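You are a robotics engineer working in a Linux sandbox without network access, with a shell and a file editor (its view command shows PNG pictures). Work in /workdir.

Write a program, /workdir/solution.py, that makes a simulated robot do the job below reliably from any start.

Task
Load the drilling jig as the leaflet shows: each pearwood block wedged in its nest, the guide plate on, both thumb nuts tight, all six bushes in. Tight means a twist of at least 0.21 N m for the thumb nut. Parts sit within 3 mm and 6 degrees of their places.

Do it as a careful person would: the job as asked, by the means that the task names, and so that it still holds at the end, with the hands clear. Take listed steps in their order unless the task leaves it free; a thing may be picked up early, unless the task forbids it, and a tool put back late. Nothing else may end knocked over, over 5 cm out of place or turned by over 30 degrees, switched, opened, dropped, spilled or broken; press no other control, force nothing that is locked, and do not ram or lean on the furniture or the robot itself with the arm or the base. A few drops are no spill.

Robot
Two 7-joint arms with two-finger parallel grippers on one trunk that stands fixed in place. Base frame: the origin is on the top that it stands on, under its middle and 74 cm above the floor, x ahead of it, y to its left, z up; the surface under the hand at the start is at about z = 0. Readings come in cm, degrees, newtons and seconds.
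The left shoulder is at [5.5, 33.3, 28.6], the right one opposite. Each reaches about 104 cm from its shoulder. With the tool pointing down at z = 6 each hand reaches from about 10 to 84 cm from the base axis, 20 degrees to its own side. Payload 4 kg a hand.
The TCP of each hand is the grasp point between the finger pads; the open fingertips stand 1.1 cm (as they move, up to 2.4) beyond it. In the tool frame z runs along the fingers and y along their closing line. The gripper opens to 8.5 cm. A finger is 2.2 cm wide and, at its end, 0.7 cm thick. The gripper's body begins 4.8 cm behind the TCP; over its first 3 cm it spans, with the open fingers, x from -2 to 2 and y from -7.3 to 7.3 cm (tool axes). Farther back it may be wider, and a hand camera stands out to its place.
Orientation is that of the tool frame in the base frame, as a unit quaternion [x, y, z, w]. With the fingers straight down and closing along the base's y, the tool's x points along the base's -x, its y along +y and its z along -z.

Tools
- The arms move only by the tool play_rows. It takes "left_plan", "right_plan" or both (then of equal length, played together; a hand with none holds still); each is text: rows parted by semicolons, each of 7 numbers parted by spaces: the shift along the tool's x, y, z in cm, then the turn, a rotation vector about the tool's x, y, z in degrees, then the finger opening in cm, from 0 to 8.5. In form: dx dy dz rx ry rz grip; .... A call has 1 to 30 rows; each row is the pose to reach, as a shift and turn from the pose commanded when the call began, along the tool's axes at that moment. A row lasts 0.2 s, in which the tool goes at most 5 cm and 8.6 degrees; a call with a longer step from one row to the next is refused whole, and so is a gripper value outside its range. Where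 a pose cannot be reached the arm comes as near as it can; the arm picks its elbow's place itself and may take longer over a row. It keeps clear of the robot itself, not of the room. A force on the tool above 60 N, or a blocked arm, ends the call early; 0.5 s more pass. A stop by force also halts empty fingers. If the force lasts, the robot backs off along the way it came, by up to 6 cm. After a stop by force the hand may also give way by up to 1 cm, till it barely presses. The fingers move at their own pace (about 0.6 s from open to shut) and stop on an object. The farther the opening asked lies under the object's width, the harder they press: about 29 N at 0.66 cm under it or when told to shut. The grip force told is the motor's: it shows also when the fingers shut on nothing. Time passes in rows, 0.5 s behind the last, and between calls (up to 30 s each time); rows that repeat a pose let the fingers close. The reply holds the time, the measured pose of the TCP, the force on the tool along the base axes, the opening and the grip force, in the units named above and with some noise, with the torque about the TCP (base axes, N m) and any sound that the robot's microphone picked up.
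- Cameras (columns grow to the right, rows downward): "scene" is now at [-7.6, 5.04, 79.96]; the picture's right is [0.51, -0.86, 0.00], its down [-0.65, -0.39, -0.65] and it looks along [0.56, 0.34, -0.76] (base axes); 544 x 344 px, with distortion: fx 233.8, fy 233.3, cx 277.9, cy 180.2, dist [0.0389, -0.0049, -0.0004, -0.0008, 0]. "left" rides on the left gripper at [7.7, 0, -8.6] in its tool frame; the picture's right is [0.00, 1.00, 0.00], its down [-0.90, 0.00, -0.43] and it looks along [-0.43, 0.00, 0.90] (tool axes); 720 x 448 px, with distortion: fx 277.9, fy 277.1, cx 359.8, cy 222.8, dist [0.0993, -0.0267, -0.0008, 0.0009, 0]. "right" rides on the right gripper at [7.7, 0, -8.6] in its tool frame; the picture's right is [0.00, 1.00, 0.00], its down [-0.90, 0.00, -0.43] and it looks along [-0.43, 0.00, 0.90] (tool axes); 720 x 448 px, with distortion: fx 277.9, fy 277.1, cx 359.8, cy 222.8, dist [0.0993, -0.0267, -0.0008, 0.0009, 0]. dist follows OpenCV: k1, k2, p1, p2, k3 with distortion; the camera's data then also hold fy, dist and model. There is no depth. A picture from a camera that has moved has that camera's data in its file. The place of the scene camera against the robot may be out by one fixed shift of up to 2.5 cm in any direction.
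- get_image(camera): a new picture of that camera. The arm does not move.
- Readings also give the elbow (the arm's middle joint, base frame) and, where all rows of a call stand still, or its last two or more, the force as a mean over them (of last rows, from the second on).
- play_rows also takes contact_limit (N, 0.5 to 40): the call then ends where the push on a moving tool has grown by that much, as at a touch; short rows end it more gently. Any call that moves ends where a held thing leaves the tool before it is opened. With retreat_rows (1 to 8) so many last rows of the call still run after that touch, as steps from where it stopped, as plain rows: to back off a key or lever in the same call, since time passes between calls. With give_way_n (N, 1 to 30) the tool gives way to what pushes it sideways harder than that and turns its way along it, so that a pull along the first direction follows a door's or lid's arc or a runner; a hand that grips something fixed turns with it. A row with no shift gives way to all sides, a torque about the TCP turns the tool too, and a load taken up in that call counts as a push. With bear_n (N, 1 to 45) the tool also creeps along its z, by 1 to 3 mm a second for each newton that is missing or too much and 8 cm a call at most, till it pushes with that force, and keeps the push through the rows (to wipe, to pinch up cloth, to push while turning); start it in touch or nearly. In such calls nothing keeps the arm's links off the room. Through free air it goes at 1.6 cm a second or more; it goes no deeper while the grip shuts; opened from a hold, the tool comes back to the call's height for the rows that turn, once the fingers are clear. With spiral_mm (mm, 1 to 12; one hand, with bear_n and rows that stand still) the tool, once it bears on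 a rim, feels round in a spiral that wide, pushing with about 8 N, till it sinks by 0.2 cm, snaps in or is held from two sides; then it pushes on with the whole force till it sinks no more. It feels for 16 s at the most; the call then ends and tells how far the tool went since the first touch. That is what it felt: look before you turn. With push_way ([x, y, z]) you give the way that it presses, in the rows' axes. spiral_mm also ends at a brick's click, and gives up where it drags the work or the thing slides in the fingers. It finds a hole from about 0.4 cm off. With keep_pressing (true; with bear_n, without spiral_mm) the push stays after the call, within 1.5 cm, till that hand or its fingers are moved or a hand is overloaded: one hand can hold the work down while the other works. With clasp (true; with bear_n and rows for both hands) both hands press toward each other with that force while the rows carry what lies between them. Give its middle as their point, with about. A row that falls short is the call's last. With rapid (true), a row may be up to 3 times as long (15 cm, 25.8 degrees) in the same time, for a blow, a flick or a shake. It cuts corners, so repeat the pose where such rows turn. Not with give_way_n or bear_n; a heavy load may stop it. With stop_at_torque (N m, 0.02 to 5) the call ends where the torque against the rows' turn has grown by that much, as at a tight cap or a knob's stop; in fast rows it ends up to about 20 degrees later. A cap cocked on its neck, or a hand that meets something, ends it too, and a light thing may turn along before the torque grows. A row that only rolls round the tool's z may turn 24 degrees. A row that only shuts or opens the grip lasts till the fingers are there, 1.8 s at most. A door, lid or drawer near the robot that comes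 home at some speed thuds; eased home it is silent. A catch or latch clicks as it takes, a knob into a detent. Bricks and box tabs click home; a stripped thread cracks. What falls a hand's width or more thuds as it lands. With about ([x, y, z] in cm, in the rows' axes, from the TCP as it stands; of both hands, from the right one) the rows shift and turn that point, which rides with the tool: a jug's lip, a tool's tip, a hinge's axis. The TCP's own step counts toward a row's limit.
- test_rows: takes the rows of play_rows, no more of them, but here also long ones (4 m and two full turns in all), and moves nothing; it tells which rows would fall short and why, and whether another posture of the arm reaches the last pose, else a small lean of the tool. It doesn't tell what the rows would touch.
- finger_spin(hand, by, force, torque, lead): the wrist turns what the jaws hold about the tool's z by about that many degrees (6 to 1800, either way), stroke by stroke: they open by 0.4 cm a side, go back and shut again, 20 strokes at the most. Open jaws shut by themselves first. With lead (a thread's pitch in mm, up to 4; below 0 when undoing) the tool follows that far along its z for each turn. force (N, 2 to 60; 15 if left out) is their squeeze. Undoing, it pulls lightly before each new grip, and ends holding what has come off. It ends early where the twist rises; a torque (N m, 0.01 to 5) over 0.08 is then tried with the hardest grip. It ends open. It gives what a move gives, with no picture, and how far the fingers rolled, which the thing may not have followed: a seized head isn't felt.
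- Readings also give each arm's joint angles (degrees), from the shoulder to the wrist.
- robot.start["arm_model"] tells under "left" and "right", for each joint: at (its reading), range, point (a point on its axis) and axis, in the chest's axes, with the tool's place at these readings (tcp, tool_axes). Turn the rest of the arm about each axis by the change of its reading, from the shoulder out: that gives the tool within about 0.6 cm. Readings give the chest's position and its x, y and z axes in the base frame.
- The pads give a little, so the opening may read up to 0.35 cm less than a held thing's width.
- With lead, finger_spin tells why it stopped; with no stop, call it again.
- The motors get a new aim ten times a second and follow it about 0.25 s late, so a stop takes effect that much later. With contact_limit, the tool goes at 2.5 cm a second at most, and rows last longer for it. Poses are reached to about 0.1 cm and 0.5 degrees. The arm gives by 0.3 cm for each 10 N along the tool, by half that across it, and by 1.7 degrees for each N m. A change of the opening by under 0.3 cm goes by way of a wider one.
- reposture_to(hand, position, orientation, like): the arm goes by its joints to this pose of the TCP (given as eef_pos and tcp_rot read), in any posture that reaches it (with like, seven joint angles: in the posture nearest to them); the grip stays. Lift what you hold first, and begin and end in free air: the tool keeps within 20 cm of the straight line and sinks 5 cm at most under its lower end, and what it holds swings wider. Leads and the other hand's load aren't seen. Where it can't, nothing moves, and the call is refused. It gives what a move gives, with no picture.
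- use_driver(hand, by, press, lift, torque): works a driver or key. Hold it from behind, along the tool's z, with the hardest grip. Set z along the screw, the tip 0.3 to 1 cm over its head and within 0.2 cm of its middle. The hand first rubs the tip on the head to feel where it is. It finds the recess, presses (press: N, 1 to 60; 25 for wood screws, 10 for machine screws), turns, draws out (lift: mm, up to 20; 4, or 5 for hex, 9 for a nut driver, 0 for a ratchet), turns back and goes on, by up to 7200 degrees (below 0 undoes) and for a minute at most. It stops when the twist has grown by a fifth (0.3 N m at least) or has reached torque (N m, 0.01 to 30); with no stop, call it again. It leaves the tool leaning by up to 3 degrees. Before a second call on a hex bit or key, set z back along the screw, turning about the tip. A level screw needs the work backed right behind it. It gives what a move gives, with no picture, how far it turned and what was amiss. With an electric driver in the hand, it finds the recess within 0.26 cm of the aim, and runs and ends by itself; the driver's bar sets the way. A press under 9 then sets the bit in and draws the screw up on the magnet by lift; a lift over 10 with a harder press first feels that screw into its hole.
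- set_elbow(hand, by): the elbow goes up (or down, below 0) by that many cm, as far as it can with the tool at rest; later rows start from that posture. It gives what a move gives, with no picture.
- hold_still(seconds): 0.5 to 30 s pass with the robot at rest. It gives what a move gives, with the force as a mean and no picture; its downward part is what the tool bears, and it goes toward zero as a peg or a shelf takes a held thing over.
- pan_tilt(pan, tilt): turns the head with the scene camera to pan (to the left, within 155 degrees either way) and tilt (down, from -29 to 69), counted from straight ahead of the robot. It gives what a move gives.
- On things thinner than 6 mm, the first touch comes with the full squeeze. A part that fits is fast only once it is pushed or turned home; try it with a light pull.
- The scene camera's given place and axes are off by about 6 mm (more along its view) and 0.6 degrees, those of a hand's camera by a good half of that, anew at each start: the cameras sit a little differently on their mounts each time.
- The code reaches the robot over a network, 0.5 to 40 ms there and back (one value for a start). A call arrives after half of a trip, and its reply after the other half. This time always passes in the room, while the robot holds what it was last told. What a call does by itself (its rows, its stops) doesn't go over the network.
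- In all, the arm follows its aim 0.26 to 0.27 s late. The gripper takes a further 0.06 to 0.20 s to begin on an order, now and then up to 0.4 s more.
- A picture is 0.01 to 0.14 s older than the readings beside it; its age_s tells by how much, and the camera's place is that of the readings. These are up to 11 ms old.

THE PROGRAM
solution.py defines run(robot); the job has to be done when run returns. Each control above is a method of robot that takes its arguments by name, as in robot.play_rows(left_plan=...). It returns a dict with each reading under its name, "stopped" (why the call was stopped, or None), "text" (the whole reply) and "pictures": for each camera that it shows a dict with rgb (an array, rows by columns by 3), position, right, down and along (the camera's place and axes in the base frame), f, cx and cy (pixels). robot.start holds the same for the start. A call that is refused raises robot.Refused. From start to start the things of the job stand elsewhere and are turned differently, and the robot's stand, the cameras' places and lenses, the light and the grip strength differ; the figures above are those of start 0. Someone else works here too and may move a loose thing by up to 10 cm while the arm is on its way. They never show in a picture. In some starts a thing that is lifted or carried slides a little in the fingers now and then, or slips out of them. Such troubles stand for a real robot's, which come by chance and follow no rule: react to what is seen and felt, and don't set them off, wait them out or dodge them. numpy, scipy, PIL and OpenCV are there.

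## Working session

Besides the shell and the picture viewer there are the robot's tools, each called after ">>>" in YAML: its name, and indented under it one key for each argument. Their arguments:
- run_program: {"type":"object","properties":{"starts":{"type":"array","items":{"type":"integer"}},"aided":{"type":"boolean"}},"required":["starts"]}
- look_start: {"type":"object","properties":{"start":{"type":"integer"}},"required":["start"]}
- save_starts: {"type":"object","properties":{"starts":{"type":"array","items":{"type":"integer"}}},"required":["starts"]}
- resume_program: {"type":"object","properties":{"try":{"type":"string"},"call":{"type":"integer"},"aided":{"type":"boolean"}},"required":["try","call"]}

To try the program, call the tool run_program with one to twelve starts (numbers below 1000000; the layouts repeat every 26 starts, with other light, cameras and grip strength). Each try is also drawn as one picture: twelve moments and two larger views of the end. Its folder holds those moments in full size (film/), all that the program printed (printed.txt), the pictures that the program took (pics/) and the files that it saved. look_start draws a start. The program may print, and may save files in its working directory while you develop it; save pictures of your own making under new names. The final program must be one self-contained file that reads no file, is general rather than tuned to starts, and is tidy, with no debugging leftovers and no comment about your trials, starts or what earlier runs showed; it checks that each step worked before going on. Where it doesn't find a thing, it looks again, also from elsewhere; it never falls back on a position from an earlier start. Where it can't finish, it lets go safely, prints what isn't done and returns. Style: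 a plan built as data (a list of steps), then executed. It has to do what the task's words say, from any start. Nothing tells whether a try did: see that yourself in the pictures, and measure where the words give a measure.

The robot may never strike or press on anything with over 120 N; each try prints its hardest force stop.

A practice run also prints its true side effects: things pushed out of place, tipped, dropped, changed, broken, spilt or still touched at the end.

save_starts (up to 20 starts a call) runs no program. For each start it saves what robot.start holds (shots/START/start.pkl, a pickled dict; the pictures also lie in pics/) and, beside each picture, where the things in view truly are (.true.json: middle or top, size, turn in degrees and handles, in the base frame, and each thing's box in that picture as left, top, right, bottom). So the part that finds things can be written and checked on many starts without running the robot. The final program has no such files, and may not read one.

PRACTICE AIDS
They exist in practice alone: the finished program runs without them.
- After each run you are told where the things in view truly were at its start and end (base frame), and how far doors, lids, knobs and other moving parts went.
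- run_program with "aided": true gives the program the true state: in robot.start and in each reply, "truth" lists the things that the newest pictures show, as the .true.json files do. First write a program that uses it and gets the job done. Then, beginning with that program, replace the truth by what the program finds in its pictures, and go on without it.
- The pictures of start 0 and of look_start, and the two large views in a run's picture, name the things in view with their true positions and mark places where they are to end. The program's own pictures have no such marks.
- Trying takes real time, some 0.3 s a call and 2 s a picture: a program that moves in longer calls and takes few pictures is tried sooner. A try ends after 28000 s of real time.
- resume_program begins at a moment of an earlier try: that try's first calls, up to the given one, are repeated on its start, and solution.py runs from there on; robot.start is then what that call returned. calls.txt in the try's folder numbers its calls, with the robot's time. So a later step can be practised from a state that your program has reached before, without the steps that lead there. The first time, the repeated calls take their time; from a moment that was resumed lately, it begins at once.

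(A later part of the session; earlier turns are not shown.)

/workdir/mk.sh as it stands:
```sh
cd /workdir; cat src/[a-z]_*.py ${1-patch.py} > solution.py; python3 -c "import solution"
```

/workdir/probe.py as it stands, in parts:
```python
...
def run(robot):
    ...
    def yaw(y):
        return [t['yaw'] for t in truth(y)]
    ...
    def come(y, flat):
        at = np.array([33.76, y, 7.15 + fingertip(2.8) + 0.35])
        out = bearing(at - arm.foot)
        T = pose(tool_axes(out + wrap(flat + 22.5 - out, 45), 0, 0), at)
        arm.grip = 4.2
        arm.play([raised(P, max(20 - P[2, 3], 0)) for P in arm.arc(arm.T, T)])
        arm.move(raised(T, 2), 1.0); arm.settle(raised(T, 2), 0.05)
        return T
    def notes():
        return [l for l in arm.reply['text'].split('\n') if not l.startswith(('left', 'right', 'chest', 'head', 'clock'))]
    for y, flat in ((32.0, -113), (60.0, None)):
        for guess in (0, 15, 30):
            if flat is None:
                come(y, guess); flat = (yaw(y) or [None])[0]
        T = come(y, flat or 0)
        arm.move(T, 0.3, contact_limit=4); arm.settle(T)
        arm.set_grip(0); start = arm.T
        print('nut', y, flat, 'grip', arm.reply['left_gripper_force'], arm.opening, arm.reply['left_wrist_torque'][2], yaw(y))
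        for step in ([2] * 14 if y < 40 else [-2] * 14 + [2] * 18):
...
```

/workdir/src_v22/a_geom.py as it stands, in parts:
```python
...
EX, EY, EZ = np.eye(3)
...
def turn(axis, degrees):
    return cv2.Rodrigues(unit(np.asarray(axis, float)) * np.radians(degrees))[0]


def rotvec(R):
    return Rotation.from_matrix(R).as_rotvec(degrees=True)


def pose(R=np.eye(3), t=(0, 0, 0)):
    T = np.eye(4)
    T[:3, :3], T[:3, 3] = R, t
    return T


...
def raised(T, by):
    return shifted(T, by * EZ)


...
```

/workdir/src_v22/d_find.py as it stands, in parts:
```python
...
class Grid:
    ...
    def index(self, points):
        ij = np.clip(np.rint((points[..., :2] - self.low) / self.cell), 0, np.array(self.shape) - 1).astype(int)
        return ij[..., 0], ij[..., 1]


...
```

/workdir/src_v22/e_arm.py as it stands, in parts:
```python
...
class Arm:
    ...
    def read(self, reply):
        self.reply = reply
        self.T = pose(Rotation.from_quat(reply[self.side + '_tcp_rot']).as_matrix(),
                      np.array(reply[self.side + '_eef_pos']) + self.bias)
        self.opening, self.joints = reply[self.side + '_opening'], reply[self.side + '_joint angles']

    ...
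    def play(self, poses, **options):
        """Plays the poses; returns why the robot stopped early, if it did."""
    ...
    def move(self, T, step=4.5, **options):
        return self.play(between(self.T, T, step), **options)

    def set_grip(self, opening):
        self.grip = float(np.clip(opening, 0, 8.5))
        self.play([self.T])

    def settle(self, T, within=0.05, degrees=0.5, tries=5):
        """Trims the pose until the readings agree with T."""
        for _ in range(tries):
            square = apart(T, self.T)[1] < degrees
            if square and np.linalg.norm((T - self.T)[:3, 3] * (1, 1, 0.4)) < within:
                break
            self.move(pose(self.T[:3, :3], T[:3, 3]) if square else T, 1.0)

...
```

View /workdir/v/end0.png

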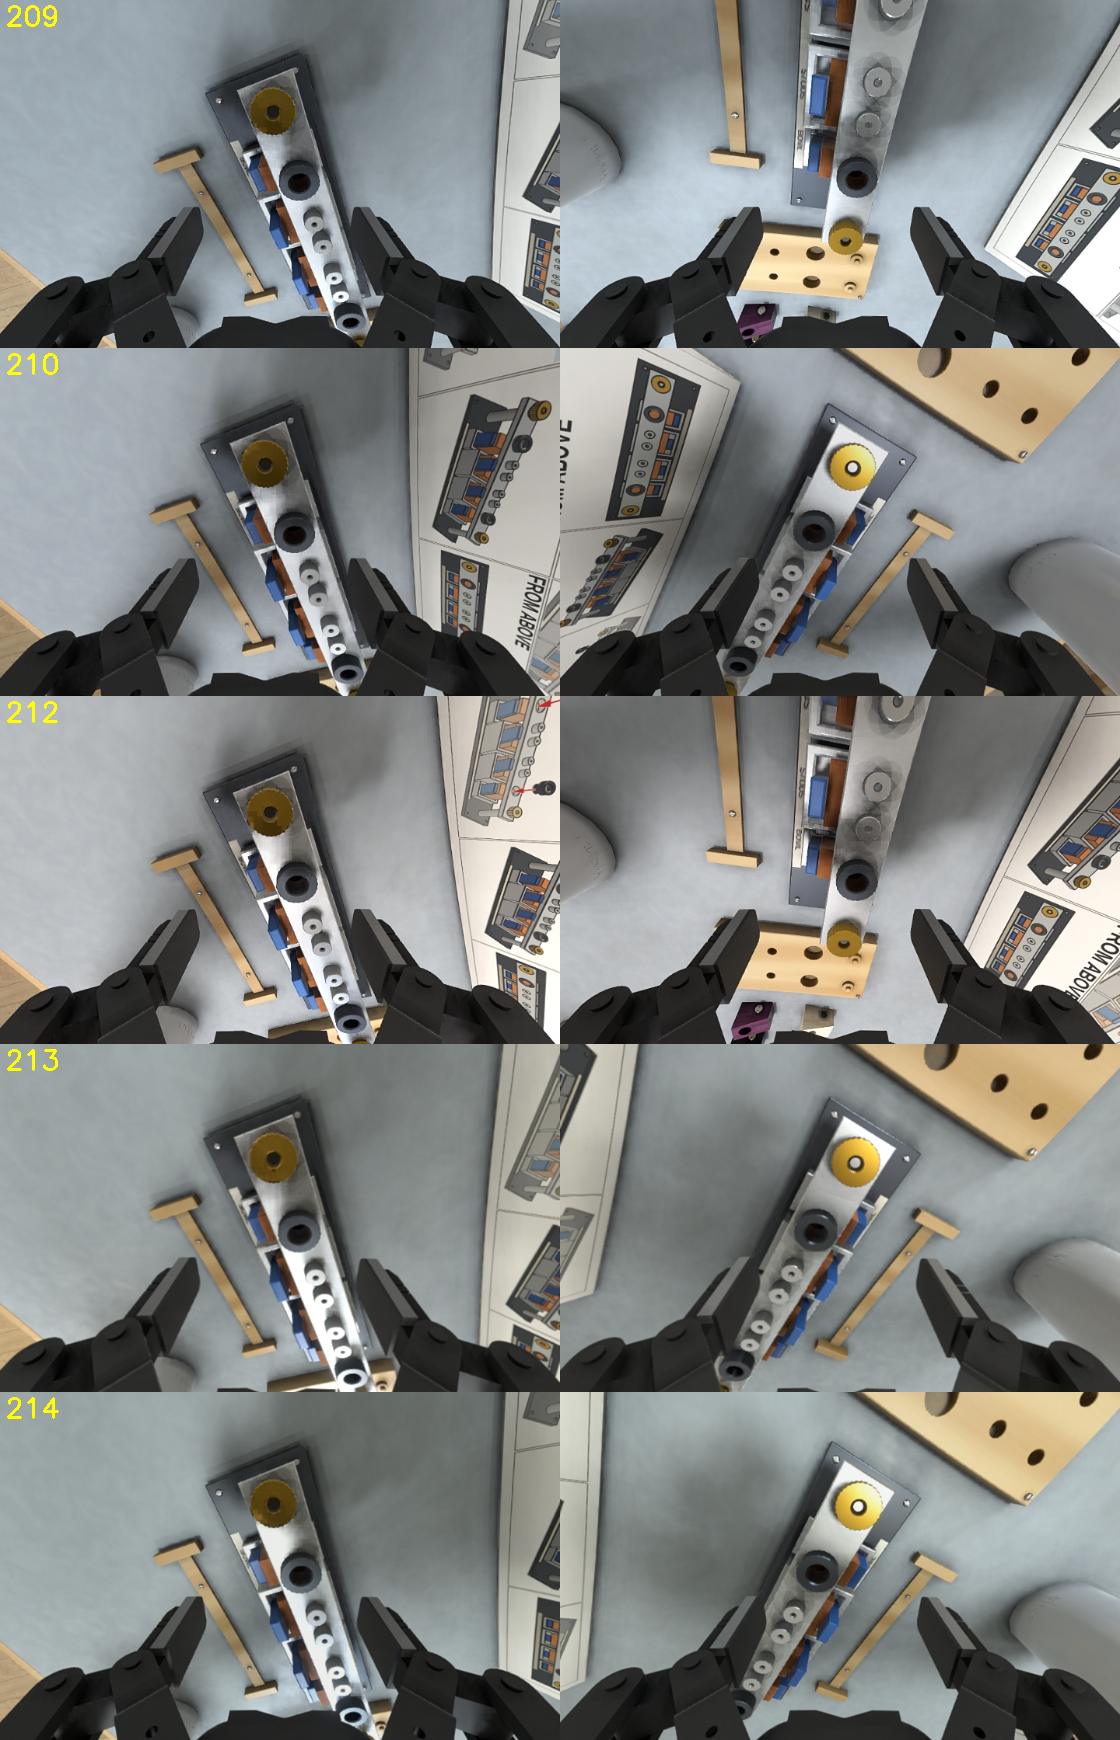

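View /workdir/v/end1.png

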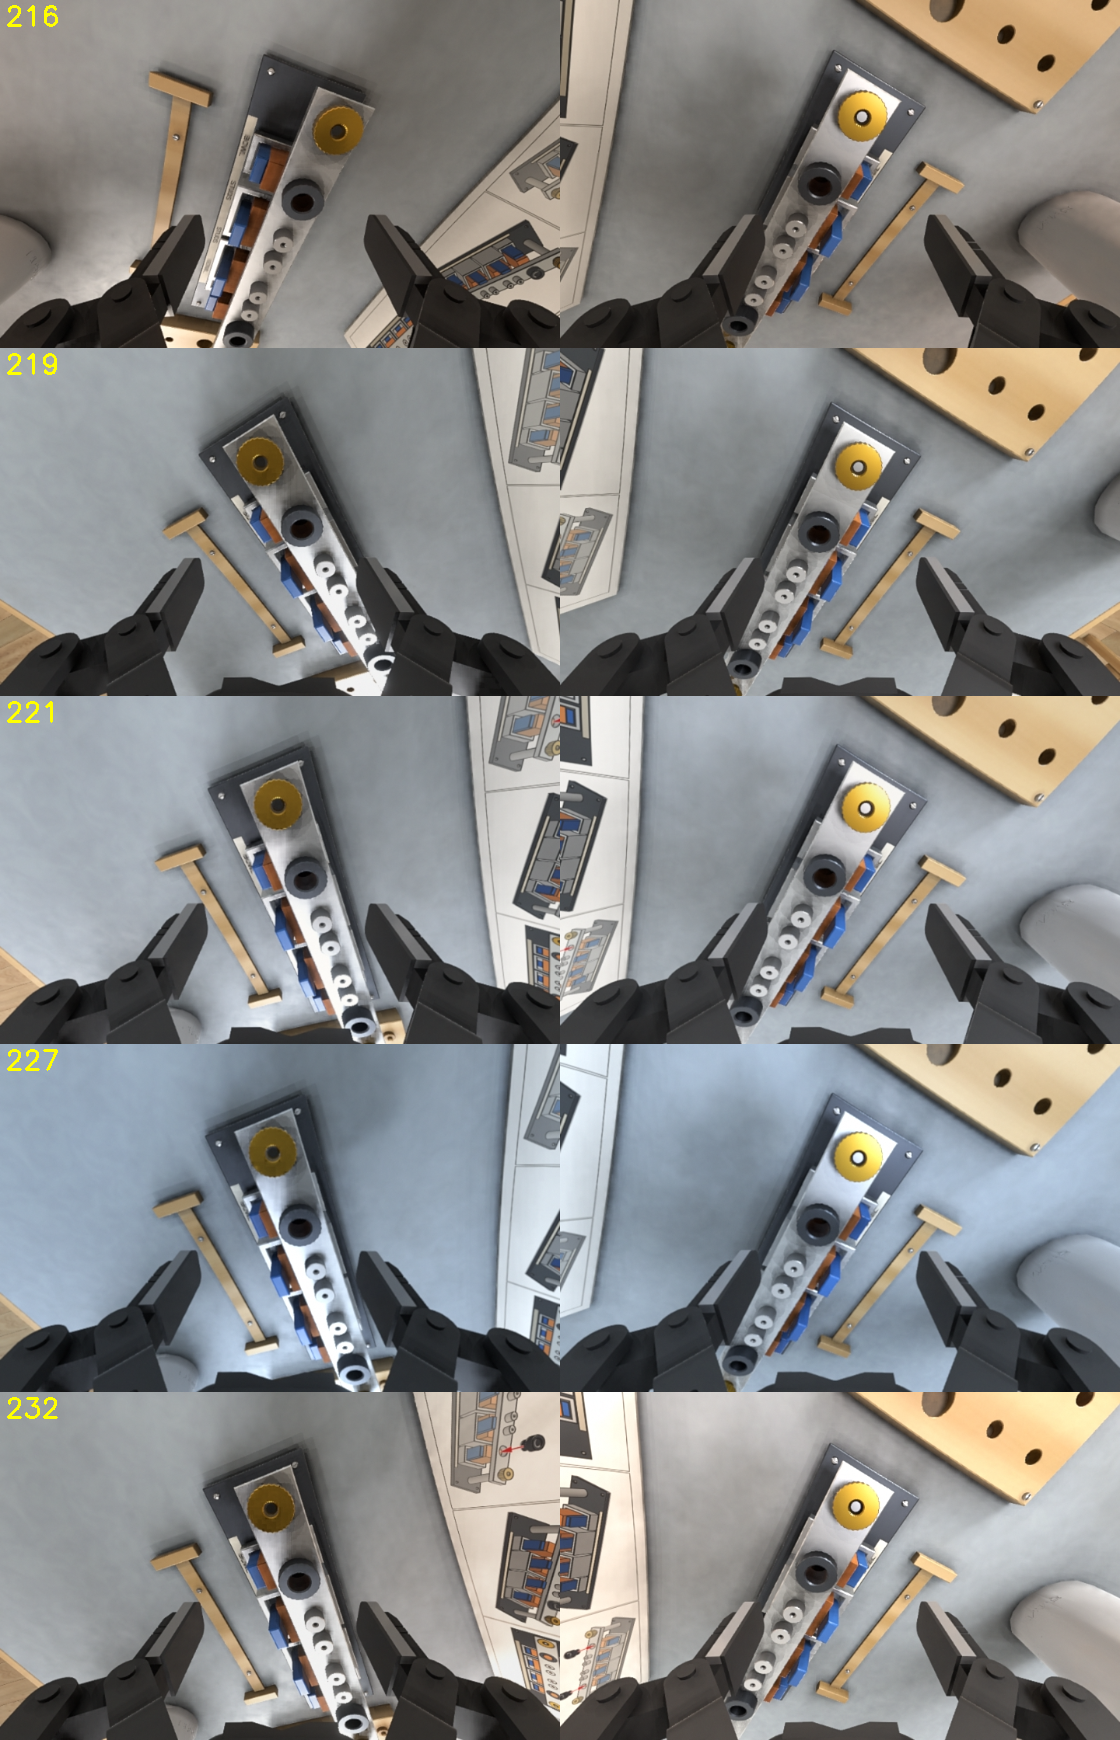

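```bash
cd /workdir && python3 - <<'EOF'
s=open('/workdir/probe.py').read()
a=s.index("    for y, flat in")
s=s[:a]+'''    for y, flat in ((60.0, -53), (32.0, -97)):
        T = come(y, flat)
        arm.move(T, 0.3, contact_limit=4); arm.settle(T)
        arm.set_grip(0); start = arm.T
        print('nut', y, flat, 'grip', arm.reply['left_gripper_force'], arm.opening, arm.reply['left_wrist_torque'][2], yaw(y))
        for step in [2] * 7:
            arm.play([arm.T @ pose(turn(EZ, step * f)) for f in (0.5, 1)])
            print('%.0f first %.2f' % (rotvec(start[:3, :3].T @ arm.T[:3, :3])[2], arm.reply['left_wrist_torque'][2]), arm.opening, yaw(y), notes() or '')
        arm.set_grip(4.2); arm.move(raised(arm.T, 12), 1.0)
'''
open('/workdir/probe.py','w').write(s)
EOF
sh mk.sh probe.py
```

```text
(no output)
```

>>> resume_program:
  try: "039_start232"
  call: 1052
  aided: true

```text
start 232: the program ran to its end; ended at 1874 s after 52 calls; force stops 0; side effects: none; picture: runs/040_start232/film.png
truly, at the start (base frame, cm): pearwood block middle [35.5, 74.2, 2.3], turned -27.0 degrees; locking wedge middle [43.8, 80.1, 2.0], turned -121.0 degrees; pearwood block middle [5.5, 62.1, 1.3], turned -72.0 degrees; locking wedge middle [5.7, 80.9, 2.0], turned 100.0 degrees; pearwood block middle [17.7, 89.0, 1.3], turned -152.0 degrees; locking wedge middle [34.6, 69.3, 2.0], turned 162.0 degrees; pearwood block middle [16.5, 67.0, 2.3], turned -49.0 degrees; locking wedge middle [6.6, 47.8, 2.0], turned 146.0 degrees; guide plate middle [22.1, 46.0, 1.7], turned -90.0 degrees; small drill bush middle [38.5, 35.6, 0.8], turned 92.0 degrees; small drill bush middle [41.5, 35.4, 1.1], turned -158.0 degrees; small drill bush middle [41.8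, 23.1, 1.1], turned -58.0 degrees; small drill bush middle [54.7, 14.5, 1.1], turned 96.0 degrees; large drill bush middle [14.4, 20.3, 1.1], turned -28.0 degrees; large drill bush middle [51.5, 20.0, 1.1], turned -17.0 degrees; thumb nut middle [23.6, 23.0, 2.6], turned -102.0 degrees
truly, at the end (base frame, cm): pearwood block middle [33.1, 54.5, 3.5], turned 42.0 degrees; locking wedge middle [30.3, 49.1, 5.1], turned -90.0 degrees; pearwood block middle [33.1, 49.2, 4.4], turned 180.0 degrees; locking wedge middle [30.3, 54.5, 3.2], turned 91.0 degrees; pearwood block middle [33.0, 42.8, 4.4], turned 90.0 degrees; locking wedge middle [30.3, 42.7, 5.1], turned -90.0 degrees; pearwood block middle [33.0, 37.5, 3.5], turned 124.0 degrees; locking wedge middle [30.3, 37.4, 3.2], turned 90.0 degrees; guide plate middle [33.8, 46.0, 6.5], turned -90.0 degrees; small drill bush middle [33.8, 41.5, 7.0], turned 77.0 degrees; small drill bush middle [33.8, 47.9, 7.0], turned -69.0 degrees; small drill bush middle [33.8, 44.0, 7.0], turned -28.0 degrees; large drill bush middle [33.8, 54.5, 7.0], turned 81.0 degrees; large drill bush middle [33.8, 37.5, 7.0], turned -45.0 degrees; thumb nut middle [33.8, 60.0, 7.7], turned -54.0 degrees; thumb nut middle [33.8, 32.0, 7.7], turned -99.0 degrees
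nut 60.0 -53 grip 39.4 2.61 0.01 [-53.0]
1 first 0.50 2.61 [-53.0] 
3 first 0.45 2.66 [-53.0] 
5 first 0.65 2.66 [-53.0] 
7 first 0.57 2.68 [-54.0] 
9 first 0.43 2.7 [-54.0] 
11 first 0.39 2.7 [-54.0] 
13 first 0.49 2.74 [-54.0] 
nut 32.0 -97 grip 38.9 2.6 -0.13 [-97.0]
1 first 0.32 2.6 [-97.0] 
3 first 0.62 2.6 [-98.0] 
5 first 0.62 2.67 [-98.0] 
7 first 0.59 2.65 [-98.0] 
9 first 0.38 2.65 [-99.0] 
11 first 0.54 2.73 [-99.0] 
13 first 0.50 2.73 [-99.0]
```

```bash
cd /workdir && cp final_v22.py solution.py && cmp solution.py runs/039_start232/solution.py && echo "solution.py is the file of the last ten tries" && python3 chk.py && tail -16 solution.py
```

```text
solution.py is the file of the last ten tries
once only: ['run']
undefined: {'also'}
max line 130 lines 2160
[]
            ('last check', Job.check, [place for place in on_top if 'bush' in place.kind]),
            ('withdrawing the hand', Job.withdraw)]


def run(robot):
    places = list_places()
    job, plan = Job(robot, places), build_plan(places)
    try:
        while plan:
            job.attempt(*plan[0])
            plan.pop(0)
        print('The jig is loaded.')
    except Failure as failure:
        print(f'Stopped, since {failure}. Not done: ' + ', '.join(step[0] for step in plan))
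    finally:
        job.finish()
```

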